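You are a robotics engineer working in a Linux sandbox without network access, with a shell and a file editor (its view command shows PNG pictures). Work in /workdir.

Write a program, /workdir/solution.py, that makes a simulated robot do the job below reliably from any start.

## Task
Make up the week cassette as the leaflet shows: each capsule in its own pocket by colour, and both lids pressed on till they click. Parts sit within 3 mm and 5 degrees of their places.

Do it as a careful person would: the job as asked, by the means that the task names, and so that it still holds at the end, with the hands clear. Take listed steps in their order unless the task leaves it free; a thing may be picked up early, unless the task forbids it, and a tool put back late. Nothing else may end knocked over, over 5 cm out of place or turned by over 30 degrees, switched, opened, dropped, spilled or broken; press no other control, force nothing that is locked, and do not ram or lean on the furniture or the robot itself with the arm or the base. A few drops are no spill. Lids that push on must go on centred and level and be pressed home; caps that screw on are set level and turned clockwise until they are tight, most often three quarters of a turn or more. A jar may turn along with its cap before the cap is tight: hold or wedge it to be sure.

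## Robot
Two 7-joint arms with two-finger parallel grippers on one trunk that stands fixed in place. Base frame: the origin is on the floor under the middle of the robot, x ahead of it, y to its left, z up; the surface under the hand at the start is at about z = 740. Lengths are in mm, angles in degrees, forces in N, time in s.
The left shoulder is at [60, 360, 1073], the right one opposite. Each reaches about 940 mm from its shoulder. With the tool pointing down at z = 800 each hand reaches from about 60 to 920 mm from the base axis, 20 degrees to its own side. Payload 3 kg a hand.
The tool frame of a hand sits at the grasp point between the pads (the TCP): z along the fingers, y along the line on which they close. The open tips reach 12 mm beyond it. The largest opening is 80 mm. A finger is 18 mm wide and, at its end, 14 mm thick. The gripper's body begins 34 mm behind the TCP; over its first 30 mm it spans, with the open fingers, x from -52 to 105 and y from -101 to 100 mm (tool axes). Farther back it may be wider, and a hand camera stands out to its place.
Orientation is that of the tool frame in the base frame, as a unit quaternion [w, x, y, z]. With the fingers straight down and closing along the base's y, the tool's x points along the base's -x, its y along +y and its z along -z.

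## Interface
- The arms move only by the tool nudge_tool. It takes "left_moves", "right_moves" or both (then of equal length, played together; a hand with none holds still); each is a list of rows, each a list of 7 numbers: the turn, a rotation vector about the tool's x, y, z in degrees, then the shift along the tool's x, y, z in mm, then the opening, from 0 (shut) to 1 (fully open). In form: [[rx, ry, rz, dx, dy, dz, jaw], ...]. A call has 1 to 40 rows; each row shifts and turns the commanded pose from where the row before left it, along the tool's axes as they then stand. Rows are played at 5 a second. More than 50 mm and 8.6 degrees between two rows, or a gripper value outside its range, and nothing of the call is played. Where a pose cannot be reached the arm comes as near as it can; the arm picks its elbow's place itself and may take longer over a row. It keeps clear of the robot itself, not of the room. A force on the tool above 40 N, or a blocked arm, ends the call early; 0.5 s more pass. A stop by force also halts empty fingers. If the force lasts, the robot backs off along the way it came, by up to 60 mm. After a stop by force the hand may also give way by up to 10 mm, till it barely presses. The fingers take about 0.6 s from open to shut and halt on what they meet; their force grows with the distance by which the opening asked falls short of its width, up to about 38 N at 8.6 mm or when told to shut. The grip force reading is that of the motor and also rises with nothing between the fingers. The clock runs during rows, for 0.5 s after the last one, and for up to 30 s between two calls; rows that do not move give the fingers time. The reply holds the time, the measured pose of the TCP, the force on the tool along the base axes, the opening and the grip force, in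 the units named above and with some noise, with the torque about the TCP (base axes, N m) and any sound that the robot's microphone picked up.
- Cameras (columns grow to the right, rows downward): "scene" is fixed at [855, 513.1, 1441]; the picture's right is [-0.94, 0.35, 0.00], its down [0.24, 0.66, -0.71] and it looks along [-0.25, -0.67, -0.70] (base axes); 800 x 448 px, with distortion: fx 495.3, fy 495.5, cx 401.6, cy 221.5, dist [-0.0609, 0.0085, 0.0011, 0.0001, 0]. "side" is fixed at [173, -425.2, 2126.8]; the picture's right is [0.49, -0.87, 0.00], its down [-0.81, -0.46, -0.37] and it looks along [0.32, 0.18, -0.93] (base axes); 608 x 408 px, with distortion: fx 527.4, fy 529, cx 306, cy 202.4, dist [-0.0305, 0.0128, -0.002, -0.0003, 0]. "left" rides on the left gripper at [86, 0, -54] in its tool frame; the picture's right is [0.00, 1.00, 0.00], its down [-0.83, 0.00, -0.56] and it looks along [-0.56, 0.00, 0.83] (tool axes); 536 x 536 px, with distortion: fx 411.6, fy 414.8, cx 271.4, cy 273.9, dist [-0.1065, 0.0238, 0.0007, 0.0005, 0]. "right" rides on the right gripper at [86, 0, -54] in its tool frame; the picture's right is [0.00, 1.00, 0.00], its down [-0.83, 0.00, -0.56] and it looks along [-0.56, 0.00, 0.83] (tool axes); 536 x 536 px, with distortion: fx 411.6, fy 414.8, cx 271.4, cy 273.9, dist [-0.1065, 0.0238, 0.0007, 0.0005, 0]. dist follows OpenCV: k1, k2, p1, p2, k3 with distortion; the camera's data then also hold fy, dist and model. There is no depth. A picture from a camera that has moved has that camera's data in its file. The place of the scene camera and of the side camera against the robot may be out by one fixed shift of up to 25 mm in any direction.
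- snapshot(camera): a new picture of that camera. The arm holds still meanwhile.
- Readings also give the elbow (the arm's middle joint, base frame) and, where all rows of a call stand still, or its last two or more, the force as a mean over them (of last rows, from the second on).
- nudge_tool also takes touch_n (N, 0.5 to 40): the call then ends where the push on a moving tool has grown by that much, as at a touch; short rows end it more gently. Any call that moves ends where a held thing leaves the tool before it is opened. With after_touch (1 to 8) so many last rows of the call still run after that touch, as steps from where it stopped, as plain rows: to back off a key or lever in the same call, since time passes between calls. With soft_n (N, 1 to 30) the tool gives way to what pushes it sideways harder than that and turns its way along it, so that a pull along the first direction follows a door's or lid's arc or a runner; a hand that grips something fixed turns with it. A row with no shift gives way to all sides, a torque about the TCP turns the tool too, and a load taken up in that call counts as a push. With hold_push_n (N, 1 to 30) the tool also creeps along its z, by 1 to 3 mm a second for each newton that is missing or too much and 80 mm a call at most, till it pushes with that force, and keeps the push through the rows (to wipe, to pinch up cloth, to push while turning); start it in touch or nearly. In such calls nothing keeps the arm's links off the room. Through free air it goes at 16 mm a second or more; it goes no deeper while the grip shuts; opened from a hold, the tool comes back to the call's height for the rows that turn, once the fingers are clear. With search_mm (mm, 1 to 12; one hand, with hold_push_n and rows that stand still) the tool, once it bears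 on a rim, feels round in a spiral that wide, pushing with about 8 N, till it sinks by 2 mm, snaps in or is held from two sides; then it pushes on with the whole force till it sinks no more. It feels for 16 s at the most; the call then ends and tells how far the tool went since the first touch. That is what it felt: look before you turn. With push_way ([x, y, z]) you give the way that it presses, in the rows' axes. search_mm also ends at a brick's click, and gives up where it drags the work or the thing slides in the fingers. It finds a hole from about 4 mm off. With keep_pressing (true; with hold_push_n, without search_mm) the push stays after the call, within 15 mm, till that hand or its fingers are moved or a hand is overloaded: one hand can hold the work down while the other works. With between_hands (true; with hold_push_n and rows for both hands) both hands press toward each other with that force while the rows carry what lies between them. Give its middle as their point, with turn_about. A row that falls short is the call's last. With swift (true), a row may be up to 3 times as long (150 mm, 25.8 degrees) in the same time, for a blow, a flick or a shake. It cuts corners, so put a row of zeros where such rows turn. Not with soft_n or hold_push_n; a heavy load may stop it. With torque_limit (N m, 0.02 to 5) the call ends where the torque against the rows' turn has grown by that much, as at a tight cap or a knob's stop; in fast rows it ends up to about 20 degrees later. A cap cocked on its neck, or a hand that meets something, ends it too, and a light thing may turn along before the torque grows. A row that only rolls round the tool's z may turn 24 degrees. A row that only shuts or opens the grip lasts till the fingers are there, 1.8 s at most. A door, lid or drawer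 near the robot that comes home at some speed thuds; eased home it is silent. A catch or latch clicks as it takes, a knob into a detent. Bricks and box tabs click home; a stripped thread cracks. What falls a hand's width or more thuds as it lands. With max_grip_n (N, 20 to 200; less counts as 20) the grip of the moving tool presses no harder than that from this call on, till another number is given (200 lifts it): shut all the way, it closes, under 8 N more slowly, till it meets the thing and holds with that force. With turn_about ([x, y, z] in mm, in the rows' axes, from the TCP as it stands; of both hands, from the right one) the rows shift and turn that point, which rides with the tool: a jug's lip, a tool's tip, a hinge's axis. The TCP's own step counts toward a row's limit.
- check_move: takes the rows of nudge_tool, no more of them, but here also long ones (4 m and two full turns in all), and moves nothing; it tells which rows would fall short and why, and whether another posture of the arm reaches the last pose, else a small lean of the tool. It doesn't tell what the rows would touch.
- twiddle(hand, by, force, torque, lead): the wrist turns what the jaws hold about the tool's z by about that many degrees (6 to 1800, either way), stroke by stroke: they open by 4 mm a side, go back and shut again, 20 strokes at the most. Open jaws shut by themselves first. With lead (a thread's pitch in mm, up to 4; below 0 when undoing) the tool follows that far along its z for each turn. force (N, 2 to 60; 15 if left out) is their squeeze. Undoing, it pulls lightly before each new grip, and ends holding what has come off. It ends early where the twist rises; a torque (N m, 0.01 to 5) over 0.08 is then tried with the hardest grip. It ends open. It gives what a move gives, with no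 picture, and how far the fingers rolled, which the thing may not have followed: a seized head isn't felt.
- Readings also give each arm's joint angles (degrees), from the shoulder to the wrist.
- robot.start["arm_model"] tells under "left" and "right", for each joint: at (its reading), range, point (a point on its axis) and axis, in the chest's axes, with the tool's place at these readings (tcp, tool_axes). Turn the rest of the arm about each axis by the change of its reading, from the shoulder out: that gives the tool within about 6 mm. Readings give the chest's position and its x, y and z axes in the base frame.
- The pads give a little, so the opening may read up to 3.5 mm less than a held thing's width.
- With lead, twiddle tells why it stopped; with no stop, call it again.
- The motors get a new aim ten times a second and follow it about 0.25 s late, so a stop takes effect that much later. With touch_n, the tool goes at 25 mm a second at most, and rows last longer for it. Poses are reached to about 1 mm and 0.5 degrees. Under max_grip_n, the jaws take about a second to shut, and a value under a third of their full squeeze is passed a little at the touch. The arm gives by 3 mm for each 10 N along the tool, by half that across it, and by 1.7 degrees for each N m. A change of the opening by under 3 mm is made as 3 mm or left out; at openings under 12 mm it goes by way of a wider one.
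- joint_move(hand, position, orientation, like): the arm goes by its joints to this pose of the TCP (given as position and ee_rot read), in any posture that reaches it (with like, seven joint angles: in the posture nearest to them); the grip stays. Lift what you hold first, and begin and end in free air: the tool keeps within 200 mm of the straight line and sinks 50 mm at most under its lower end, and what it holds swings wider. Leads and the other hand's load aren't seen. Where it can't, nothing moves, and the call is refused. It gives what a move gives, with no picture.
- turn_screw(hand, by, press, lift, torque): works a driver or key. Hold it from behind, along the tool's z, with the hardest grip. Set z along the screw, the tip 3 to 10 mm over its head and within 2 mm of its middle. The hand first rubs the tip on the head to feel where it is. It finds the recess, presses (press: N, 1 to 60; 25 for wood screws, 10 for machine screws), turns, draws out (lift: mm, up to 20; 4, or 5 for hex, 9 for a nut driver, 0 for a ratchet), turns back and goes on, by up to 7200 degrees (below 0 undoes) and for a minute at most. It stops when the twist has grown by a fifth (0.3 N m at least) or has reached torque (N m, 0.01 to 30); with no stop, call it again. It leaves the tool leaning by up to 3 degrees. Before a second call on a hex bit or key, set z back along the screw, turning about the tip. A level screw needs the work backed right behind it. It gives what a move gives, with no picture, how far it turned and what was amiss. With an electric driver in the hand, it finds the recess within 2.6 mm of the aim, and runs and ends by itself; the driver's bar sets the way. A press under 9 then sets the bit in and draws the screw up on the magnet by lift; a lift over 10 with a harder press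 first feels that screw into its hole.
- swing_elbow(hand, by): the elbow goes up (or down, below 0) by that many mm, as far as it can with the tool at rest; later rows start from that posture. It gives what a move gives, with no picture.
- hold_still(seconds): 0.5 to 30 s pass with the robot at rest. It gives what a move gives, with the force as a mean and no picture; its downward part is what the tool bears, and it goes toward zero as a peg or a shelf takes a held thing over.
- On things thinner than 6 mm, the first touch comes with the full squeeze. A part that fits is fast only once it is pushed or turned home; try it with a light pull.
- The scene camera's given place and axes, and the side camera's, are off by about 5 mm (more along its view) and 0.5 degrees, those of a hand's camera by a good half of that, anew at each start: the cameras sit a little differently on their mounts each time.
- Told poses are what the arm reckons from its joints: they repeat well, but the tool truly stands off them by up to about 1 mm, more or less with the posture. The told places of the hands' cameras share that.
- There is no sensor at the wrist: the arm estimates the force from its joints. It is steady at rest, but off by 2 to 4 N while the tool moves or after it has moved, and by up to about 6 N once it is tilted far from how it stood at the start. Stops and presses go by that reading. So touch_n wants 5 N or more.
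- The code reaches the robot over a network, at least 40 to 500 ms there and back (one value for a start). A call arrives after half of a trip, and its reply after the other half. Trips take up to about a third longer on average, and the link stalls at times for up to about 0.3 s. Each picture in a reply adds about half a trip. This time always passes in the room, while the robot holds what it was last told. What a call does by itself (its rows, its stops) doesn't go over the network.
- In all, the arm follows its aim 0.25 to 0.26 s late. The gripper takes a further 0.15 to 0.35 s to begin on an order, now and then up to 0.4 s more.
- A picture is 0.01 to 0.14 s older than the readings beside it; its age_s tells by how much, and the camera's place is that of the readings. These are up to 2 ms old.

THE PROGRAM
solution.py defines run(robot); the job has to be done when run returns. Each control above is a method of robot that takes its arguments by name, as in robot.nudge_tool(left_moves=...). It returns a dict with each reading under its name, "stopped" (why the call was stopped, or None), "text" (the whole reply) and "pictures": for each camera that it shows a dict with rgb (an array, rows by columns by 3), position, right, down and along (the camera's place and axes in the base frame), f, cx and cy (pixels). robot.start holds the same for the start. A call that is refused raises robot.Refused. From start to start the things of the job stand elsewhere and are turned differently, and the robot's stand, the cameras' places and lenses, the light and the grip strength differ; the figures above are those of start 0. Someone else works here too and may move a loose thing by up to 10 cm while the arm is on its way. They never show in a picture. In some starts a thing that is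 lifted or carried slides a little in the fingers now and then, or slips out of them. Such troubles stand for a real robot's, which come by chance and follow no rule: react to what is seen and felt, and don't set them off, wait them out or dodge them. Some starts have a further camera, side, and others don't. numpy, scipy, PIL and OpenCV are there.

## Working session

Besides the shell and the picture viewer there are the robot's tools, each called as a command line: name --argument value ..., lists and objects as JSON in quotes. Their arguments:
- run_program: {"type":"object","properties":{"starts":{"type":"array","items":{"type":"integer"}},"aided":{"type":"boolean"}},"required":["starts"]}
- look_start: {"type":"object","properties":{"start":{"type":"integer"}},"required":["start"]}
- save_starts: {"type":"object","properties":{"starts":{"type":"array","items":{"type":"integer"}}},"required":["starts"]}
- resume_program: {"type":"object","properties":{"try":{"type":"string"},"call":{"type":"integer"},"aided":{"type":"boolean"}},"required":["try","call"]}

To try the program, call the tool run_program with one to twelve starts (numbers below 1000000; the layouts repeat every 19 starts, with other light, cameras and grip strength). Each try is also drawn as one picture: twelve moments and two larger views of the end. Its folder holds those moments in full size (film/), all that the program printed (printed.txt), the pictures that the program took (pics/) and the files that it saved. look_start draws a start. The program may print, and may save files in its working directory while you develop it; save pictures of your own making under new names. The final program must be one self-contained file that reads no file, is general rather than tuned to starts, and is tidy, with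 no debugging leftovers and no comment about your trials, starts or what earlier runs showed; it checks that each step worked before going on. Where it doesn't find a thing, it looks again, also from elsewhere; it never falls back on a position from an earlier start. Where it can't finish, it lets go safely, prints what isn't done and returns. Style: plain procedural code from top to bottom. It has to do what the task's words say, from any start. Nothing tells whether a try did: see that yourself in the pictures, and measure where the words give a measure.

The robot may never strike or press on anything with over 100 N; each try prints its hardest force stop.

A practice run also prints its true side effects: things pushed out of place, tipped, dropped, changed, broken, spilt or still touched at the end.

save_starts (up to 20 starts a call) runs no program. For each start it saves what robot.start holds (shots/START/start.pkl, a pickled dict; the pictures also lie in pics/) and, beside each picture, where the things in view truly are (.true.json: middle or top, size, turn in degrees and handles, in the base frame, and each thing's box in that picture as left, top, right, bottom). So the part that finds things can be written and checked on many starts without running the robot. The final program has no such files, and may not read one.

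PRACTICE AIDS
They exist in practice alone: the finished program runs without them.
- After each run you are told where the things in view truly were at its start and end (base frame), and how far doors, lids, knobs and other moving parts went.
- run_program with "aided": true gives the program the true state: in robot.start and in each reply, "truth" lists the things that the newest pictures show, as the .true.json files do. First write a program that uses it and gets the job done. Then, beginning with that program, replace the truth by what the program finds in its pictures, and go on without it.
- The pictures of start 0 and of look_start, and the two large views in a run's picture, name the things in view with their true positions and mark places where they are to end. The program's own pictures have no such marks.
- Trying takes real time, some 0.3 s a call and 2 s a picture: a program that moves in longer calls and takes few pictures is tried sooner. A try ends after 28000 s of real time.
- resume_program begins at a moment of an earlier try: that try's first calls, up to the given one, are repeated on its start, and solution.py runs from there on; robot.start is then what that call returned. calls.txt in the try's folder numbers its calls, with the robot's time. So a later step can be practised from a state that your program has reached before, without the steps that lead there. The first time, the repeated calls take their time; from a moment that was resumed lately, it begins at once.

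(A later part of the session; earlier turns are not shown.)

```bash
cd /workdir; cat src/h_parts.py src/j_run.py src/z_debug.py
```

```text
# ---------------------------------------------------------------- strips and lids

def view_part(work, hand, part, fit, yaw):
    """Two close views of a loose strip or lid along the given yaw.  Returns its pose, or None, and the first view."""
    stands = [pose(part[:3, 3], yaw) @ pose((-45, aside, 100)) for aside in (40, -40)]
    travel(work, hand, min(stands, key=lambda stand: strain(work, hand, stand) + gap(stand, hand_pose(work, hand))[0] / 100))
    views = [look(work, hand)]
    merit, part = max((fit(views, raised(level(part), height)) for height in (0, -9, 9)), key=merit_of)
    LOG('part', PS(part), round(merit, 2), TRUE(work, 'strip', part))  #DBG
    if merit > 0.55:
        travel(work, hand, pose(part[:3, 3], yaw) @ pose((-12, 0, 45)))
        views.append(look(work, hand))
        merit, part = fit(views, level(part))
        LOG('part', PS(part), round(merit, 2), TRUE(work, 'strip', part))  #DBG
    return part if merit > 0.7 else None, views[0]


def easiest(work, hand, frame, grip=pose(15 * UP)):
    """Of a thing's pose and the same turned by half a turn, the one at which that grip suits the arm better."""
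    return min((frame, frame @ pose(yaw=180)), key=lambda option: strain(work, hand, option @ grip))


def holds(work, hand, width):
    return work["opening"][hand] == 0 and abs(grip_width(work, hand) - width) < 3


def grasp_part(work, hand, part, grip, width, opening):
    """Close the fingers at the grip pose on a strip or lid of that width.  Returns its pose in the hand, or None."""
    grasp = part @ grip
    above = grasp @ pose(22 * UP)
    set_fingers(work, hand, opening)
    if not move(work, hand, above) or not settle(work, hand, above, 0.6):
        return None
    lower(work, hand, (inverse(grasp) @ hand_pose(work, hand))[2, 3], 5, way=-grasp[:3, 2])
    error = inverse(grasp) @ hand_pose(work, hand)
    LOG('grasp', PS(error))  #DBG
    if error[2, 3] < 4:
        set_fingers(work, hand, 0)
    if not holds(work, hand, width):
        LOG('width', grip_width(work, hand))  #DBG
        set_fingers(work, hand, opening)
        return None
    return inverse(grip @ pose(error[:3, 3] * (1, 0, 1), 0, (0, lean_of(error)[1])))


def fit_held(view, outline, held):
    """The pose in the hand of the strip or lid that it holds: as before, unless it has clearly slid."""
    views = stark([from_hand(view)])
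    _, before, _ = fit_outline(views, outline, held, (0.05,) * 6, (1, 0.8))
    starts = [pose((x, 0, z), 0, (0, tip)) @ held for tip in (0, 4, -4, 8, -8, 14, -14) for x, z in ((0, 0), (0, -4), (4, -2), (-4, -2))]
    frame, share, _ = best_fit(views, outline, starts, (2, 0.5, 2, 1, 3, 1), (4, 2, 1, 0.8), 0 if before > 0.75 else 1)
    LOG('held', PS(held), round(before, 2), PS(frame), round(share, 2))  #DBG
    return frame if share > max(0.6, before + np.clip(0.6 * (1 - before), 0.07, 0.15)) else held


def put_down(work, hand, place, held, opening):
    """Set the strip or lid down at that pose, if the hand still holds it.  Tells whether it got there."""
    grasp = place @ inverse(held)
    if grip_width(work, hand) > 3:
        rise(work, hand, TABLE + 70)
        move(work, hand, raised(grasp, max(TABLE + 70 - grasp[2, 3], 10)))
    arrived = grip_width(work, hand) > 3
    if arrived:
        lower(work, hand, hand_pose(work, hand)[2, 3] - grasp[2, 3] + 5, 15)
    set_fingers(work, hand, opening)
    rise(work, hand, TABLE + 70)
    return arrived


def way_in(work, hand, goal):
    """A way to a pose over a bay by an end of the cassette, since a part that slips over its side turns over."""
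    here = hand_pose(work, hand)
    (x, y, z), (_, side, _) = carry(inverse(work["cassette"]), [goal[:3, 3], here[:3, 3]])
    if gap(here, goal)[0] < 70:
        return []
    options = []
    for end in (x + 125, x - 125):
        corners = carry(work["cassette"], [(end, np.clip(side, -95, 95), z), (end, y, z)])
        way = [shifted(goal, corner - goal[:3, 3]) for corner in corners]
        crowding = max(0, 120 - carry(inverse(work["sheet"]), corners)[:, 2].min())
        options.append((gap(here, way[0])[0] + 30 * crowding + sum(min(40 * strain(work, hand, frame), 500) for frame in way), way))
    return min(options, key=lambda option: option[0])[1]


def carry_over(work, hand, target, held, height, width, outline, body):
    """Carry a held strip or lid low over the table till it hangs at that height over its place.

    target is that place in the frame of the cassette, and body the corners of what the held thing hides.
    Returns its pose in the hand and the last view, or None if the thing or the cassette got lost.
    """
    for attempt in range(3):
        views = []
        goal = raised(work["cassette"] @ target, height) @ inverse(held)
        rise(work, hand, goal[2, 3])
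        here = hand_pose(work, hand)
        way = [pose(here[:3, 3], yaw_of(here), lean_of(goal))] + way_in(work, hand, goal)
        for back in (55, 10):
            if not move(work, hand, *way, goal @ pose((-back, 0, 0))) or not holds(work, hand, width):
                return None
            view, way = look(work, hand), []
            held = fit_held(view, outline, held)
            views.append(hiding(view, carry(view["hand"] @ held, body)))
        if track_cassette(work, views):
            return held, views[-1]
        if not find_cassette_again(work, hand, carry(held, body)):
            break
    return None


def strip_sits(work, hand, name):
    """Look whether a strip lies down in its bay."""
    seat = work["cassette"] @ seat_of(name)
    travel(work, hand, easiest(work, hand, seat @ pose((0, 0, 76), 90)))
    views = [look(work, hand)]
    work["seated"].add(name)
    if track_cassette(work, views):
        seat = work["cassette"] @ seat_of(name)
        strip, share, _ = fit_outline(views, strip_outline, seat, (3, 3, 4, 0.05, 3, 2), (4, 2, 1.2, 1))
        distance, angle = gap(seat, strip)
        LOG('sits', PS(inverse(seat) @ strip), round(share, 2))  #DBG
        if share > 0.6 and distance < 2.5 and angle < 1.5 and strip_colour(views, strip) == name:
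            return True
    work["seated"].remove(name)
    return False


def lower_strip(work, hand, name, held):
    """Carry the held strip to its bay and lower it in.  Tells whether it went down to the bay's floor."""
    body = grid((-90, 82), (-20.5, 20.5), (0.5, -STRIP_HEIGHT))
    for attempt in range(3):
        arrival = carry_over(work, hand, seat_of(name), held, 23, 2 * STRIP[1], strip_outline, body)
        if arrival is None:
            break
        held, _ = arrival
        seat = work["cassette"] @ seat_of(name) @ inverse(held)
        if (move(work, hand, raised(seat, 23), raised(seat, 12)) and settle(work, hand, raised(seat, 12), 0.45)
                and holds(work, hand, 2 * STRIP[1]) and feel_down(work, hand, seat, 2.5, 7)):
            return True
    return False


def plan_strip_grip(work, hand, name, strip):
    """Where on a strip the hand has room for its fingers and gets to the bay with ease, in the strip's frame."""
    options = []
    for yaw in (0, 180):
        for x in (0, 15, -15, 30, -30, 45, -45):
            grip = pose((x, 0, 4.5), yaw)
            soles = carry(strip @ grip, finger_soles(2 * STRIP[1] + 4, 43))
            lift = np.clip(np.max(ground_height(work, soles, None, 0.7) + 1 - soles[:, 2]), 0, 5)
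            cost = strain(work, hand, strip @ grip) + strain(work, hand, work["cassette"] @ seat_of(name) @ grip)
            options.append((min(cost, 100) + abs(x) / 10 + 4 * lift, raised(grip, lift)))
    return min(options, key=lambda option: option[0])[1]


def tip_upright(work, hand, strip):
    """Push a strip that lies on its side over onto its base."""
    x, y, _ = -strip[:3, 2]
    side = pose(strip[:3, 3] + STRIP[1] * UP, np.degrees(np.arctan2(y, x)))
    set_fingers(work, hand, 0)
    travel(work, hand, side @ pose((-16, 0, 40)))
    if not lower(work, hand, 47 - FINGER_TIP, 5):
        play(work, hand, [[0, 0, 0, -2, 0, 0]] * 17, touch_n=12)
    rise(work, hand, TABLE + 90)


def move_strip(work, hand, name, strip):
    """Take a strip from about this pose to its bay.  Tells whether it lies there."""
    if strip[2, 2] < 0.6:
        tip_upright(work, hand, strip)
        return False
    work["opening"][hand] = 60
    strip = easiest(work, hand, strip)
    strip, view = view_part(work, hand, strip, fit_strip, yaw_of(strip))
    tab = None if strip is None or strip_colour([view], strip) != name else has_tab(view, strip)
    if tab is None:
        return False
    strip = strip if tab else strip @ pose(yaw=180)
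    grip = plan_strip_grip(work, hand, name, strip)
    if abs(wrap(yaw_of(strip @ grip) - yaw_of(view["hand"]))) > 90:
        strip, _ = view_part(work, hand, strip, fit_strip, yaw_of(strip @ grip))
    held = None if strip is None else grasp_part(work, hand, strip, grip, 2 * STRIP[1], 43)
    if held is None:
        return False
    if not lower_strip(work, hand, name, held):
        put_down(work, hand, strip, held, 43)
        return False
    set_fingers(work, hand, 43)
    return strip_sits(work, hand, name)


def seat_strip(work, name):
    """Go on till a strip lies in its bay; after each mishap the whole table is looked over anew."""
    for attempt in range(8):
        strip = work["strips"].pop(name, None)
        if strip is not None:
            hand = min(SIDES, key=lambda hand: min(100, strain(work, hand, easiest(work, hand, strip))) + SIDES[hand] * 5)
            if move_strip(work, hand, name, strip):
                return True
        LOG('MISHAP')  #DBG
        take_stock(work, attempt)
    return False


def press_lid(work, hand, name, held):
    """Set the held lid on its strip and press it home.  Tells whether it clicked."""
    handle = grid((-18, 18), (-7, 7), (0, HANDLE_HEIGHT))
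    target = inverse(work["cassette"]) @ easiest(work, hand, work["cassette"] @ raised(seat_of(name), LID_SEAT))
    if rise(work, hand, TABLE + 65):
        held = fit_held(look(work, hand), lid_outline, held)
    for attempt in range(2):
        arrival = carry_over(work, hand, target, held, 24, 2 * HANDLE[1], lid_outline, handle)
        if arrival is None:
            break
        held, view = arrival
        strip, share, _ = fit_outline([view], strip_outline, work["cassette"] @ seat_of(name),
                                      (0.7, 0.7, 0.3, 0.1, 0.1, 0.5), (1.2, 1, 0.8))
        LOG('strip under lid', PS(inverse(work["cassette"] @ seat_of(name)) @ strip), round(share, 2))  #DBG
        seat = level(strip) @ inverse(seat_of(name)) @ target @ inverse(held)
        work["heard"] = ""
        on = (move(work, hand, raised(seat, 24), raised(seat, 10)) and settle(work, hand, raised(seat, 10), 0.4)
              and holds(work, hand, 2 * HANDLE[1]) and feel_down(work, hand, seat, 2.5, 7))
        for force in (18, 28, 37) if on else ():
            if not has_clicked(work):
                lower(work, hand, hand_pose(work, hand)[2, 3] - seat[2, 3] + 2 + 0.7 * force, 50, force)
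                LOG('pressed', force, PS(inverse(seat) @ hand_pose(work, hand)), work["reading"][hand + "_force"])  #DBG
        if has_clicked(work):
            return True
    return False


def has_clicked(work):
    return "snap" in work["heard"] or "click" in work["heard"]


def plan_lid_grip(work, hand, lid):
    """The cost of taking a lid, its pose that suits, the grip in its frame and the width between the fingers.

    The handle is taken by its sides, so far back that the camera sees the lid's end; by its ends if there is no room.
    """
    back = np.clip(work["mount"][hand][0, 3] + LID[0] + 4, 0, 6)
    options = []
    for cost, grip, width in ((0, pose((-back, 0, 0)), 2 * HANDLE[1]), (50, pose(yaw=90), 2 * HANDLE[0])):
        grip = raised(grip, FINGER_TIP + 2.5)
        frame = easiest(work, hand, lid, grip)
        cost += min(100, strain(work, hand, level(frame) @ grip)) + SIDES[hand] * 5 - lid[2, 3] / 2 + lid[0, 3] / 100
        options.append((cost, frame, grip, width))
    return min(options, key=lambda option: option[0])


def move_lid(work, name):
    """Take the handiest loose lid to a strip, or to a place where it can be taken better.  False after a mishap."""
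    hand, index = min(((hand, index) for hand in SIDES for index in range(len(work["lids"]))),
                      key=lambda option: plan_lid_grip(work, option[0], work["lids"][option[1]])[0])
    _, guess, grip, width = plan_lid_grip(work, hand, work["lids"].pop(index))
    work["opening"][hand] = 44
    lid, _ = view_part(work, hand, guess, fit_lid, yaw_of(guess @ grip))
    held = None if lid is None else grasp_part(work, hand, lid, grip, width, width + 12)
    if held is None:
        work["doubts"].append(guess)
        return False
    well_taken = width == 2 * HANDLE[1] and box_distance(work["cassette"], CASSETTE, lid[:3, 3]) > 10
    if well_taken and press_lid(work, hand, name, held):
        work["closed"].add(name)
        set_fingers(work, hand, width + 12)
        return rise(work, hand, TABLE + 90)
    place = easiest(work, hand, raised(free_place(work, hand, (96, 44)), LID_HEIGHT), inverse(held))
    LOG('SET ASIDE', PS(place))  #DBG
    if not put_down(work, hand, place, held, width + 12):
        return False
    work["lids"].append(place)
    return True


def close_strip(work, name):
    """Go on till a lid has clicked on a strip; after each mishap the whole table is looked over anew."""
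    for attempt in range(10):
        if name not in work["closed"] and not (work["lids"] and move_lid(work, name)):
            LOG('MISHAP')  #DBG
            take_stock(work, attempt)
    return name in work["closed"]

# ---------------------------------------------------------------- the job

def make_up(work):
    """Do the leaflet's steps in their order.  Returns what is left undone."""
    for round_number in range(3):
        if take_stock(work, round_number):
            break
    if work["plan"] is None or work["cassette"] is None or work["mat"] is None:
        return ["anything: the leaflet, the cassette or the mat was not found"]
    for name in ROWS:
        LOG('=== strip', name, work["reading"]["time_s"])  #DBG
        if not seat_strip(work, name):
            return [f"the {name} strip and all steps after it"]
    pockets = [(name, index) for name in ROWS for index in range(len(POCKETS))]
    for _ in range(2):
        for name, index in pockets:
            LOG('=== pocket', name, index, work["reading"]["time_s"])  #DBG
            fill_pocket(work, name, index)
        check_pockets(work)
        if len(work["filled"]) == len(pockets):
            break
    undone = [f"{name} pocket {index + 1}" for name, index in pockets
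              if work["filled"].get((name, index)) != work["plan"][name][index]]
    if undone:
        return undone + ["the lids"]
    LOG('=== lids', work["reading"]["time_s"])  #DBG
    undone = [f"the {name} lid" for name in ROWS if not close_strip(work, name)]
    FINAL(work)  #DBG
    return undone


def run(robot):
    start = robot.start
    chest = np.array(start["chest position"])
    work = {"robot": robot, "reading": start, "busy": None, "opening": dict.fromkeys(SIDES, 80.0),
            "shoulder": {hand: chest + start["arm_model"][hand]["point"][0] for hand in SIDES},
            "told": {}, "mount": {}, "gain": {}, "sheet": None, "plan": None, "cassette": None, "mat": None,
            "strips": {}, "lids": [], "capsules": [], "misses": [], "doubts": [], "heard": "",
            "seated": set(), "filled": {}, "closed": set()}
    HOOK(work)  #DBG
    try:
        park(work, "right")
        undone = make_up(work)
    except robot.Refused as refusal:
        undone = [f"the rest, after a refused move ({refusal})"]
    for hand in SIDES:
        if work["opening"][hand] == 0 and grip_width(work, hand) > 3:
            lower(work, hand, hand_pose(work, hand)[2, 3] - TABLE - FINGER_TIP, 30)
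            let_go(work, hand)
        park(work, hand)
    print("Not done: " + ", ".join(undone) if undone else "The cassette is made up and both lids have clicked.")
import pickle  #DBG
np.set_printoptions(suppress=True, precision=2, linewidth=170)  #DBG
DBS = {'n': 0, 'truth': []}  #DBG
def LOG(*a, end='\n'): print(*a, end=end, file=open('log.txt', 'a'))  #DBG
def PS(T): return 'None' if T is None else '(%.1f %.1f %.1f y%.1f l%.1f,%.1f)' % (*T[:3, 3], yaw_of(T), *lean_of(T))  #DBG
def HOOK(work):  #DBG
    robot = work['robot']; snap = robot.snapshot  #DBG
    def snapshot(**k):  #DBG
        r = snap(**k); DBS['truth'] = r.get('truth') or []; return r  #DBG
    import types; work['robot'] = types.SimpleNamespace(snapshot=snapshot, nudge_tool=robot.nudge_tool, Refused=robot.Refused, start=robot.start, joint_move=robot.joint_move)  #DBG
def TRUE(work, name, T):  #DBG
    c = [t for t in DBS['truth'] if name in t['name']]  #DBG
    if not c: return ''  #DBG
    t = min(c, key=lambda t: np.linalg.norm(np.array(t['centre'][:2]) - T[:2, 3]))  #DBG
    return 'T[%d %d %d y%d t%d]' % (*t['centre'], t['yaw'], t['tilt'])  #DBG
def KEEP(work, hand, picture, view):  #DBG
    DBS['n'] += 1; LOG('   #%d' % DBS['n'], end=' '); DBS['j'] = work['reading'][hand + '_joint angles']  #DBG
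    state = {k: work[k] for k in ('cassette', 'mat', 'strips', 'lids', 'seated', 'sheet', 'mount', 'told', 'filled', 'capsules', 'closed', 'opening', 'misses', 'doubts', 'plan', 'gain')}  #DBG
    with open('views.pkl', 'ab') as f: pickle.dump(dict(n=DBS['n'], joints=DBS['j'], hand=hand, H=view['hand'], width=grip_width(work, hand), truth=DBS['truth'], state=state, pic={k: v for k, v in picture.items() if k != 'rgb'}, png=cv2.imencode('.png', np.asarray(picture['rgb']))[1]), f)  #DBG
def REL(work, pocket):  #DBG
    c = [t for t in DBS['truth'] if 'capsule' in t['name'] and np.linalg.norm(np.array(t['centre'][:2]) - pocket[:2, 3]) < 11]; k = [t for t in DBS['truth'] if 'cassette' in t['name']]  #DBG
    if not c or not k: return 'R[]'  #DBG
    p = carry(inverse(pocket), c[0]['centre']); return 'R[%.1f %.1f z%d yaw %d]' % (p[0], p[1], c[0]['centre'][2], wrap(c[0]['yaw'] - k[0]['yaw'] - 90, 180))  #DBG
def FINAL(work):  #DBG
    for name in ROWS:  #DBG
        seat = work["cassette"] @ seat_of(name); work["opening"]["right"] = 80  #DBG
        travel(work, "right", easiest(work, "right", seat @ pose((0, 0, 76), 90))); v = look(work, "right")  #DBG
        f, share, _ = fit_outline([v], lid_outline, raised(seat, LID_SEAT), (2, 2, 3, 1, 3, 2), (3, 2, 1)); LOG('final lid', name, PS(inverse(seat) @ f), round(share, 2))  #DBG
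SLIPS = dict(strip=0, lid=0, capsule=0)  #DBG
def SLIP(work, hand, rows):  #DBG
    w = grip_width(work, hand); kind = 'strip' if 35 < w < 40 else 'lid' if 10.5 < w < 13 else 'capsule' if 7 < w < 10 else None  #DBG
    length = sum(np.linalg.norm(r[3:6]) for r in rows)  #DBG
    rng = DBS.setdefault('rng', np.random.default_rng(int(abs(work['robot'].start['left_position'][0]) * 10)))  #DBG
    if work['opening'][hand] or not kind or length < 35 or rng.random() >= SLIPS[kind] or DBS.get(kind, 0) >= SLIPS.get('most', 2): return False  #DBG
    DBS[kind] = DBS.get(kind, 0) + 1; k = min(int(rng.integers(max(1, len(rows) - 3), len(rows) + 2) if rng.random() < .5 else rng.integers(1, len(rows) + 1)), 36)  #DBG
    rows = (rows + [[0] * 7] * 4)[:k + 3]; rows = [r[:6] + [(w + 6) / 80 if i >= k - 2 else 0] for i, r in enumerate(rows)]  #DBG
    work['robot'].nudge_tool(**{hand + '_moves': rows}); work['reading'] = work['robot'].nudge_tool(**{hand + '_moves': [[0] * 7] * 3})  #DBG
    LOG('FAKE SLIP', kind, PS(hand_pose(work, hand)), grip_width(work, hand)); return True  #DBG
```

```bash
cd /workdir; cat src/i_caps.py; cat tmp/build.py tmp/ev.py
```

```text
# ---------------------------------------------------------------- capsules

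def capsule_distance(frame, points):
    """How far points lie from a capsule's skin, seen from above."""
    return box_distance(frame, (CAPSULE_CORE, 0), points) - CAPSULE_RADIUS


def ground_height(work, points, skip, margin=1.4):
    """The height of the highest thing at or right beside each point; the capsule skip is left out."""
    height = np.full(points.shape[:-1], TABLE)
    if work["mat"] is not None:
        distance = box_distance(work["mat"], np.subtract(MAT, 10), points) - 10
        height[distance < margin] = TABLE + RIM_HEIGHT
        height[distance < -RIM_WIDTH - margin] = TABLE + MAT_FLOOR
    boxes = footprints(work) + [(work["cassette"] @ seat_of(name), STRIP) for name in work["seated"]]
    boxes += [(raised(lid, HANDLE_HEIGHT), HANDLE) for lid in work["lids"]]
    for frame, half in boxes:
        height = np.maximum(height, np.where(box_distance(frame, half, points) < margin, frame[2, 3], 0))
    low, high = points.reshape(-1, 3).min(axis=0) - 20, points.reshape(-1, 3).max(axis=0) + 20
    for other in work["capsules"]:
        if other is not skip and np.all((low < other["pose"][:3, 3])[:2] & (other["pose"][:3, 3] < high)[:2]):
            near = capsule_distance(other["pose"], points) < margin + 1
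            height = np.maximum(height, np.where(near, other["pose"][2, 3] + CAPSULE_RADIUS, 0))
    return height


def finger_soles(shut, opening):
    """Points of the fingers' ends on their way between two openings, in the frame of the hand."""
    reach = np.linspace(shut / 2, opening / 2 + FINGER_THICKNESS, 9)
    return grid(np.linspace(-0.5, 0.5, 5) * FINGER_WIDTH, np.concatenate([reach, -reach]), -FINGER_TIP)


def plan_grasp(work, hand, capsule, near_yaw=None):
    """The best way to take a capsule past the rim and its neighbours: by its sides and deep, where there is room.

    Returns its cost, the hand's pose, the opening and how far the tips reach under the capsule's middle.
    """
    centre, options = capsule["pose"][:3, 3], []
    misses = [yaw_of(miss) for other, miss in work["misses"] if other == hand and np.linalg.norm(miss[:2, 3] - centre[:2]) < 12]
    along_walls = [wrap(yaw_of(work[key]) + side - yaw_of(capsule["pose"]), 180) for key in ("mat", "cassette") for side in (0, 90)]
    for turn in [*range(-75, 105, 15), *along_walls]:
        extent = 2 * (CAPSULE_RADIUS + CAPSULE_CORE * abs(np.sin(np.radians(turn))))
        for yaw in yaw_of(capsule["pose"]) + turn + np.array([0, 180]):
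            if near_yaw is not None and abs(wrap(yaw - near_yaw)) > 20:
                continue
            base_cost = np.interp(abs(turn), range(0, 105, 15), TURN_COSTS)
            base_cost += sum(2 + 3 * (abs(wrap(miss - yaw, 180)) < 35) for miss in misses)
            for lean in leanings(work, hand, capsule["pose"]):
                frame = pose(centre, yaw, lean) @ pose((0, 0, FINGER_TIP))
                cost = base_cost + strain(work, hand, raised(frame, -3))
                for play_room in (4.5, 2.5) if cost < np.inf else ():
                    shifts = grid((0, 3, -3, 6, -6, 7.3, -7.3), (0, play_room - 2, 2 - play_room), 0)
                    opening = extent + 2 * play_room
                    soles = carry(frame, finger_soles(extent, opening) + shifts[:, None])
                    options.append((cost + (4.5 - play_room) / 2, frame, opening, shifts, soles))
    if not options:
        return np.inf, None, 0, 0
    soles = np.array([option[4] for option in options])
    clearance = 0.6 - 0.4 * min(len(misses), 2)
    depths = np.minimum((soles[..., 2] - ground_height(work, soles, capsule)).min(axis=2) - clearance, 3.8)
    costs = np.array([cost + shifts[:, 0] ** 2 / 12 + np.abs(shifts[:, 1]) / 3 for cost, _, _, shifts, _ in options])
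    costs += np.minimum(2.5 * (3.8 - depths) ** 2, 10 - depths) + 20 * np.minimum(depths, 0) ** 2
    best, place = np.unravel_index(np.argmin(costs), costs.shape)
    _, frame, opening, shifts, _ = options[best]
    depth = depths[best, place]
    return costs[best, place], frame @ pose(shifts[place] - depth * UP), opening, depth


def plan_release(work, hand, held, place, yaws):
    """The cost and the pose of a hand that holds the capsule over a place, along one of the yaws, tips just clear."""
    options = []
    for yaw in yaws:
        for lean in leanings(work, hand, place):
            frame = pose((0, 0, 0), yaw - yaw_of(held), lean)
            lowest = carry(frame, finger_soles(0, 34))[:, 2].min()
            frame[:3, 3] = place[:3, 3] - carry(frame, held[:3, 3]) * (1, 1, 0) - lowest * UP
            options.append((strain(work, hand, frame), frame))
    return min(options, key=lambda option: option[0])


def pocket_pose(work, name, index):
    return work["cassette"] @ seat_of(name) @ pose((POCKETS[index], 0, 0), 90)


def plan_filling(work, hand, held, name, index):
    pocket = raised(pocket_pose(work, name, index), 1.5)
    return plan_release(work, hand, held, pocket, yaw_of(pocket) + np.array([0, 180]))


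def forget(work, capsule):
    work["capsules"] = [other for other in work["capsules"] if other is not capsule]


def close_in_on(work, hand, capsule):
    """Bring the hand over a capsule, looking twice on the way.  Returns the capsule as seen from there, or None."""
    work["opening"][hand] = 40
    if not travel(work, hand, raised(plan_grasp(work, hand, capsule)[1], 70)):
        return None
    first = look(work, hand)
    note_capsules(work, [without_sheet(work, first)])
    alike = [other for other in work["capsules"] if other["colour"] == capsule["colour"]
             and np.linalg.norm(other["pose"][:2, 3] - capsule["pose"][:2, 3]) < 12]
    capsule = alike[0] if alike else capsule
    work["capsules"] = apart([capsule] + work["capsules"])
    _, grasp, work["opening"][hand], _ = plan_grasp(work, hand, capsule)
    if grasp is None or not move(work, hand, raised(grasp, 70), raised(grasp, 24)):
        return None
    second = look(work, hand)
    starts = [capsule["pose"] @ pose(shift) for shift in grid((0, 3, -3), (0, 3, -3), 0)]
    frame, share, _ = best_fit([first, second], capsule_outline, starts, (3, 3, 1, 0.01, 3, 8), (3, 1.5, 1), 0.85)
    LOG('capsule', hand, capsule["colour"], PS(frame), round(share, 2), TRUE(work, 'capsule', frame), '' if alike else 'UNSEEN')  #DBG
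    if share < 0.7 or not alike and judge_capsule(second, frame)[0] != capsule["colour"]:
        forget(work, capsule)
        return None
    if abs(frame[2, 3] - capsule["pose"][2, 3]) < 1.8:
        frame = pose((*frame[:2, 3], capsule["pose"][2, 3]), yaw_of(frame))
        frame, _, _ = fit_outline([second], capsule_outline, frame, (3, 3, 0.01, 0.01, 0.01, 8), (2, 1.5, 1))
    capsule["pose"] = frame
    return capsule


def pick_capsule(work, hand, capsule):
    """Take up the capsule under the hand.  Returns its pose in the hand, or None."""
    _, grasp, opening, depth = plan_grasp(work, hand, capsule, yaw_of(hand_pose(work, hand)))
    if grasp is None:
        return None
    LOG('  grasp', PS(inverse(capsule["pose"]) @ grasp), 'open', round(opening, 1), 'depth', round(depth, 1))  #DBG
    work["opening"][hand] = opening
    if not move(work, hand, raised(grasp, 13)) or not settle(work, hand, raised(grasp, 13), 0.7):
        return None
    touched = lower(work, hand, hand_pose(work, hand)[2, 3] - grasp[2, 3], 5)
    if not touched and 0.4 < hand_pose(work, hand)[2, 3] - grasp[2, 3] < 1.6:
        lower(work, hand, hand_pose(work, hand)[2, 3] - grasp[2, 3], 5)
    held = inverse(hand_pose(work, hand)) @ capsule["pose"]
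    LOG('  held', PS(held), end=' ')  #DBG
    if hand_pose(work, hand)[2, 3] > grasp[2, 3] + 1.5:
        LOG('STOPPED HIGH')  #DBG
        return None
    set_fingers(work, hand, 0)
    LOG(grip_width(work, hand))  #DBG
    if not (holds_capsule(work, hand) and rise(work, hand, max(TABLE + 55, grasp[2, 3] + 20)) and holds_capsule(work, hand)):
        set_fingers(work, hand, opening)
        return None
    forget(work, capsule)
    yaw = 0.0 if grip_width(work, hand) < 13 else wrap(yaw_of(held), 180)
    return pose((held[0, 3], 0, held[2, 3]), yaw, lean_of(held))


def holds_capsule(work, hand):
    return work["opening"][hand] == 0 and 6.5 < grip_width(work, hand) < 27


def let_go(work, hand):
    set_fingers(work, hand, grip_width(work, hand) + 9)


def free_place(work, hand, half):
    """The nearest flat and free place of that half size that both arms reach with ease."""
    spots = grid(np.arange(430, 700, 10), np.arange(-120, 200, 10), 0)
    around = ground_height(work, spots[:, None] + grid(*[np.arange(-size, size + 1, 4) for size in half], 0), None, 3.0)
    reach = np.max([np.linalg.norm((spots - shoulder)[:, :2], axis=1) for shoulder in work["shoulder"].values()], axis=0)
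    costs = np.linalg.norm((spots - hand_pose(work, hand)[:3, 3])[:, :2], axis=1) + 10 * np.maximum(reach - 735, 0)
    best = np.argmin(costs + 1e4 * (np.ptp(around, axis=1) > 0) + 1e4 * (around[:, 0] > TABLE + MAT_FLOOR))
    return pose(spots[best] + around[best, 0] * UP)


def lay_down(work, hand, held, colour):
    """Lay the held capsule on a free place.  Tells whether it got there."""
    place = free_place(work, hand, (32, 32))
    _, goal = plan_release(work, hand, held, place, np.arange(-20, 21, 10))
    goal = raised(goal, max(0.9, place[2, 3] + CAPSULE_RADIUS + 0.2 - (goal @ held)[2, 3]))
    move(work, hand, *way_round(work, hand, raised(goal, TABLE + 55 - goal[2, 3])), raised(goal, 13))
    arrived = holds_capsule(work, hand)
    if arrived:
        lower(work, hand, hand_pose(work, hand)[2, 3] - goal[2, 3], 5)
        frame = hand_pose(work, hand) @ held
        work["capsules"].append({"pose": pose((*frame[:2, 3], place[2, 3] + CAPSULE_RADIUS), yaw_of(frame)),
                                 "colour": colour})
    let_go(work, hand)
    rise(work, hand, TABLE + 70)
    return arrived


def way_round(work, hand, goal):
    """The shortest way to a pose that keeps a capsule from passing over the cassette, as far as that can be done."""
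    x, y, z = carry(inverse(work["cassette"]), goal[:3, 3])
    end, side = np.add(CASSETTE, 16) * (1, np.sign(y))
    detours = [[], [(x, side)]]
    for sign in (1, -1):
        detours += [[(sign * end, side)], [(sign * end, side), (x, side)], [(sign * end, -side), (sign * end, side)],
                    [(sign * end, -side), (sign * end, side), (x, side)]]
    options = []
    for detour in detours:
        way = [shifted(goal, carry(work["cassette"], (*point, z)) - goal[:3, 3]) for point in detour] + [goal]
        corners = np.array([frame[:3, 3] for frame in [hand_pose(work, hand)] + way])
        points = np.linspace(corners[:-1], corners[1:], 50)
        risk = 1 + 15 * (box_distance(work["cassette"], CASSETTE, points) < 10)
        length = np.sum(risk.mean(axis=0) * np.linalg.norm(np.diff(corners, axis=0), axis=1))
        options.append((length + 40 * sum(strain(work, hand, frame) for frame in way[:-1]), way))
    return min(options, key=lambda option: option[0])[1]


def drop_in(work, hand, held, name, index):
    """Carry the held capsule to its pocket and let it go there."""
    for attempt in range(3):
        cost, goal = plan_filling(work, hand, held, name, index)
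        if cost == np.inf or not move(work, hand, *way_round(work, hand, raised(goal, 22))) or not holds_capsule(work, hand):
            return
        view = look(work, hand)
        if not track_cassette(work, [hiding(view, carry(view["hand"] @ held, grid((-16, 16), (-6, 6), (-6, 6))))]):
            return
        frame, share, _ = fit_outline([from_hand(dict(view, free=view["whole"]))], capsule_outline, held,
                                      (3, 0.3, 0.7, 0.01, 3, 3), (3.5, 2, 1))
        LOG('  in hand', PS(frame), round(share, 2))  #DBG
        if share < 0.7 or np.linalg.norm(lean_of(frame)) > 20:
            return
        held = frame
        cost, goal = plan_filling(work, hand, held, name, index)
        if cost == np.inf or not move(work, hand, raised(goal, 7)):
            return
        if settle(work, hand, raised(goal, 7), 0.9) and holds_capsule(work, hand):
            lower(work, hand, hand_pose(work, hand)[2, 3] - goal[2, 3], 4)
            let_go(work, hand)
            return


def view_pocket(work, hand, name, index):
    """A close view of a pocket, with the cassette's place brought up to date; None if the cassette is not found."""
    for attempt in range(3):
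        pocket = pocket_pose(work, name, index)
        stands = [pocket @ pose(yaw=yaw) @ pose((ahead, 0, height), 0, (0, tip))
                  for ahead, height, tip in ((35, 40, 0), (15, 55, 0), (0, 76, 0), (-15, 55, -15)) for yaw in (0, 180)]
        travel(work, hand, min(stands, key=lambda stand: strain(work, hand, stand) + stand[2, 3] / 15))
        view = look(work, hand)
        if track_cassette(work, [view]):
            return view
        if not find_cassette_again(work, hand):
            break
    return None


def pocket_content(work, view, name, index):
    """The colour of the capsule that lies in a pocket, "empty", or None where that is not clear."""
    pocket = pocket_pose(work, name, index)
    inside = colour_at([view], carry(pocket, grid(np.arange(-6, 7, 2), (-2, -1, 0, 1, 2), CAPSULE_SEAT + 2)))
    ground = colour_at([view], carry(pocket, grid(np.arange(-10, 11, 4), (-11, 11), 0)))
    if inside is None or ground is None:
        return None
    LOG('  pocket', name, index, np.log(inside / inside[1]), round(np.log(inside.mean() / ground.mean()), 2), capsule_colour(inside, 0.78 * ground), REL(work, pocket))  #DBG
    return "empty" if hue_of(inside) == name else capsule_colour(inside, 0.78 * ground)


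def lies_well(work, view, name, index):
    """Whether the capsule in a pocket lies straight, with its far end on the floor and not up on the rim."""
    pocket = pocket_pose(work, name, index)
    far = -np.sign(carry(inverse(pocket), view["camera"][:3, 3])[0])
    end = colour_at([view], carry(pocket, grid(far * np.arange(7, 10), (-1.5, 0, 1.5), CAPSULE_SEAT)))
    rim = [colour_at([view], carry(pocket, grid(far * 16, y + np.arange(-1, 1.1, 0.5), 0))) for y in range(-6, 7, 3)]
    if end is not None and hue_of(end) == name or any(colour is not None and hue_of(colour) != name for colour in rim):
        LOG('  skew NOT FLAT', REL(work, pocket))  #DBG
        return False
    frame, _, _ = fit_outline([view], capsule_outline, raised(pocket, CAPSULE_SEAT), (2, 1, 0.1, 0.01, 0.01, 0.01), (3, 1.5, 1))
    LOG('  skew', capsule_skew(view, frame), PS(inverse(pocket) @ frame), REL(work, pocket))  #DBG
    return abs(capsule_skew(view, frame)) < 3


def plan_stroke(work, hand, name, index):
    """A pose in which an edge of the shut fingers lies along a pocket's capsule, and the way across it from there."""
    options = []
    for yaw in (0, 180):
        pocket = pocket_pose(work, name, index) @ pose(yaw=yaw)
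        for side in (1, -1):
            frame = pocket @ pose((0, 6.5 * side, -3), 0, (-20 * side, 0)) @ pose((0, -FINGER_THICKNESS * side, FINGER_TIP))
            options.append((strain(work, hand, frame), frame, -side * pocket[:3, 1]))
    return min(options, key=lambda option: option[0])


def straighten(work, name, index):
    """Roll a capsule that lies askew against its pocket's side till it lies straight."""
    hand = min(SIDES, key=lambda hand: plan_stroke(work, hand, name, index)[0] + 2 * (hand != work["busy"]))
    for stroke in range(6):
        view = view_pocket(work, hand, name, index)
        cost, frame, across = plan_stroke(work, hand, name, index)
        if view is None or cost == np.inf or lies_well(work, view, name, index):
            return
        set_fingers(work, hand, 0)
        if travel(work, hand, raised(frame, 12)) and settle(work, hand, raised(frame, 12), 0.5):
            lower(work, hand, 13.5, 10, 14)
            LOG('  stroke', hand, PS(inverse(frame) @ hand_pose(work, hand)), round(hand_pose(work, hand)[2, 3] - frame[2, 3], 1), work["reading"][hand + "_force"], end=' ')  #DBG
            axes = (hand_pose(work, hand) @ TOOL_AXES)[:3, :3].T
            play(work, hand, [[0, 0, 0, *(axes @ step)] for step in [-UP] + [across] * 6])
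            LOG('->', round(hand_pose(work, hand)[2, 3] - frame[2, 3], 1), work["reading"][hand + "_force"])  #DBG
        rise(work, hand, TABLE + 70)
        work["opening"][hand] = 18


def choose_capsule(work, name, index):
    """The hand and the capsule to go on with, and whether that hand also reaches the pocket."""
    filling = {hand: plan_filling(work, hand, pose((0, 0, -9)), name, index)[0] for hand in SIDES}
    options = []
    for capsule in work["capsules"]:
        if capsule["colour"] == work["plan"][name][index]:
            for hand in SIDES:
                direct = filling[hand] <= max(5, min(filling.values()))
                cost = plan_grasp(work, hand, capsule)[0] + (filling[hand] if direct else 12) + 2 * (hand != work["busy"])
                cost += max(0, box_distance(work["mat"], MAT, capsule["pose"][:3, 3]) - 150) / 5
                if cost < np.inf:
                    options.append((cost, hand, capsule, direct))
    return min(options, key=lambda option: option[0])[1:] if options else None


def bring_capsule(work, name, index):
    """Take a capsule of the pocket's colour there, or to a place from which that is easier.  False after a mishap."""
    choice = choose_capsule(work, name, index)
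    if choice is None:
        return False
    hand, capsule, direct = choice
    place = capsule["pose"][:3, 3]
    capsule = close_in_on(work, hand, capsule)
    held = None if capsule is None else pick_capsule(work, hand, capsule)
    if held is None:
        work["misses"].append((hand, pose(place, yaw_of(hand_pose(work, hand)))))
        return False
    if not direct or FINGER_TIP + held[2, 3] < 2 or grip_width(work, hand) > 13:
        return lay_down(work, hand, held, capsule["colour"])
    drop_in(work, hand, held, name, index)
    if holds_capsule(work, hand):
        lay_down(work, hand, held, capsule["colour"])
        return False
    view = view_pocket(work, hand, name, index)
    content = None if view is None else pocket_content(work, view, name, index)
    if content in ("empty", None):
        return False
    work["filled"][name, index] = content
    if not lies_well(work, view, name, index):
        straighten(work, name, index)
    return True


def fill_pocket(work, name, index):
    """Go on till a capsule lies in the pocket; after each mishap the whole table is looked over anew."""
    mishaps = 0
    for attempt in range(20):
        if (name, index) in work["filled"] or mishaps > 7:
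            break
        if not bring_capsule(work, name, index):
            LOG('MISHAP')  #DBG
            mishaps += 1
            take_stock(work, mishaps)
            check_pockets(work)


def check_pockets(work):
    """Look into all pockets and note what lies in them."""
    hand = min(SIDES, key=lambda hand: plan_filling(work, hand, pose((0, 0, -9)), "morning", 3)[0])
    work["opening"][hand] = 80
    for name in ROWS:
        for middle, indices in ((1, (0, 1, 2)), (4, (3, 4, 5, 6))):
            view = view_pocket(work, hand, name, middle)
            for index in indices if view is not None else ():
                content = pocket_content(work, view, name, index)
                if content == "empty":
                    work["filled"].pop((name, index), None)
                elif content:
                    work["filled"][name, index] = content
import sys,glob
debug='debug' in sys.argv
out=[a for a in sys.argv[1:] if a.endswith('.py')]
txt=''.join(open(f).read() for f in sorted(glob.glob('/workdir/src/*.py')))
if not debug: txt=''.join(l for l in txt.splitlines(True) if not l.rstrip().endswith('#DBG'))
for a in sys.argv[1:]:
    if a.startswith('slips='): txt+='SLIPS.update(dict(%s))\n'%a[6:]
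while '\n\n\n\n' in txt: txt=txt.replace('\n\n\n\n','\n\n\n')
open(out[0] if out else '/workdir/solution.py','w').write(txt.rstrip()+'\n')
import sys,re,pickle,glob,numpy as np
PLAN={'morning':'moringa beetroot moringa beetroot moringa calcium calcium'.split(),'evening':'black calcium black beetroot black moringa black'.split()}
def w(a,p): return (a+p/2)%p-p/2
def judge(T):
    out=[]; c=[t for t in T if 'cassette' in t['name']][-1]; a=np.radians(c['yaw']); R=np.array([[np.cos(a),np.sin(a)],[-np.sin(a),np.cos(a)]])
    loc=lambda t:R@(np.array(t['centre'][:2])-c['centre'][:2])
    worst=[0,0]; n=0
    for t in T:
        p=loc(t)
        if 'strip' in t['name']:
            d=p-(-4,30 if 'morning' in t['name'] else -30)
            if np.hypot(*d)>2.5 or abs(w(t['yaw']-c['yaw'],360))>2 or abs(t['centre'][2]-755)>.6: out.append('STRIP %s %s'%(t['name'],d))
        if 'capsule' in t['name']:
            row='morning' if p[1]>0 else 'evening'; i=int(round(p[0]/22))+3; d=p-(22*(i-3),30*np.sign(p[1])); s=w(t['yaw']-c['yaw']-90,180); n+=1
            if not 0<=i<7 or PLAN[row][i]!=t['name'].split()[0] or t['centre'][2]!=758 or np.hypot(*d)>3 or abs(s)>4: out.append('CAPSULE %s %s%d %s z%d skew %d'%(t['name'],row,i,d.round(1),t['centre'][2],s))
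            worst=[max(worst[0],np.hypot(*d)),max(worst[1],abs(s))]
    return '%d capsules, worst %.1f mm %d deg '%(n,*worst)+' | '.join(out)
if __name__=='__main__':
  for d in sys.argv[1:]:
    f=open(d+'/views.pkl','rb'); E=[]
    while True:
        try: e=pickle.load(f); E.append(e['truth'])
        except EOFError: break
    T=[]
    for tr in E[:-3:-1]:
        for t in tr:
            if not any(u['name']==t['name'] and np.linalg.norm(np.subtract(u['centre'],t['centre']))<6 for u in T): T.append(t)
    log=open(d+'/log.txt').read()
    print(d[5:],judge(T),'; mishaps',log.count('MISHAP'),'strokes',log.count('stroke'),'snaps',log.count('heard snap'),'real slips',log.count('left the tool')-0,'fake',log.count('FAKE'))
```

```bash
cd /workdir; cp -r src tmp/src_v7; python3 tmp/build.py debug && python3 -c "import ast;ast.parse(open('solution.py').read());print('ok')"; ls runs | tail -15; df -h . | tail -1
```

```text
ok
020_start9
021_start0
022_start8
023_start38
023_start39
023_start40
023_start41
023_start42
023_start43
023_start44
023_start45
023_start46
023_start47
023_start48
023_start49
/dev/vda        252G  6.9G   75G   9% /
```

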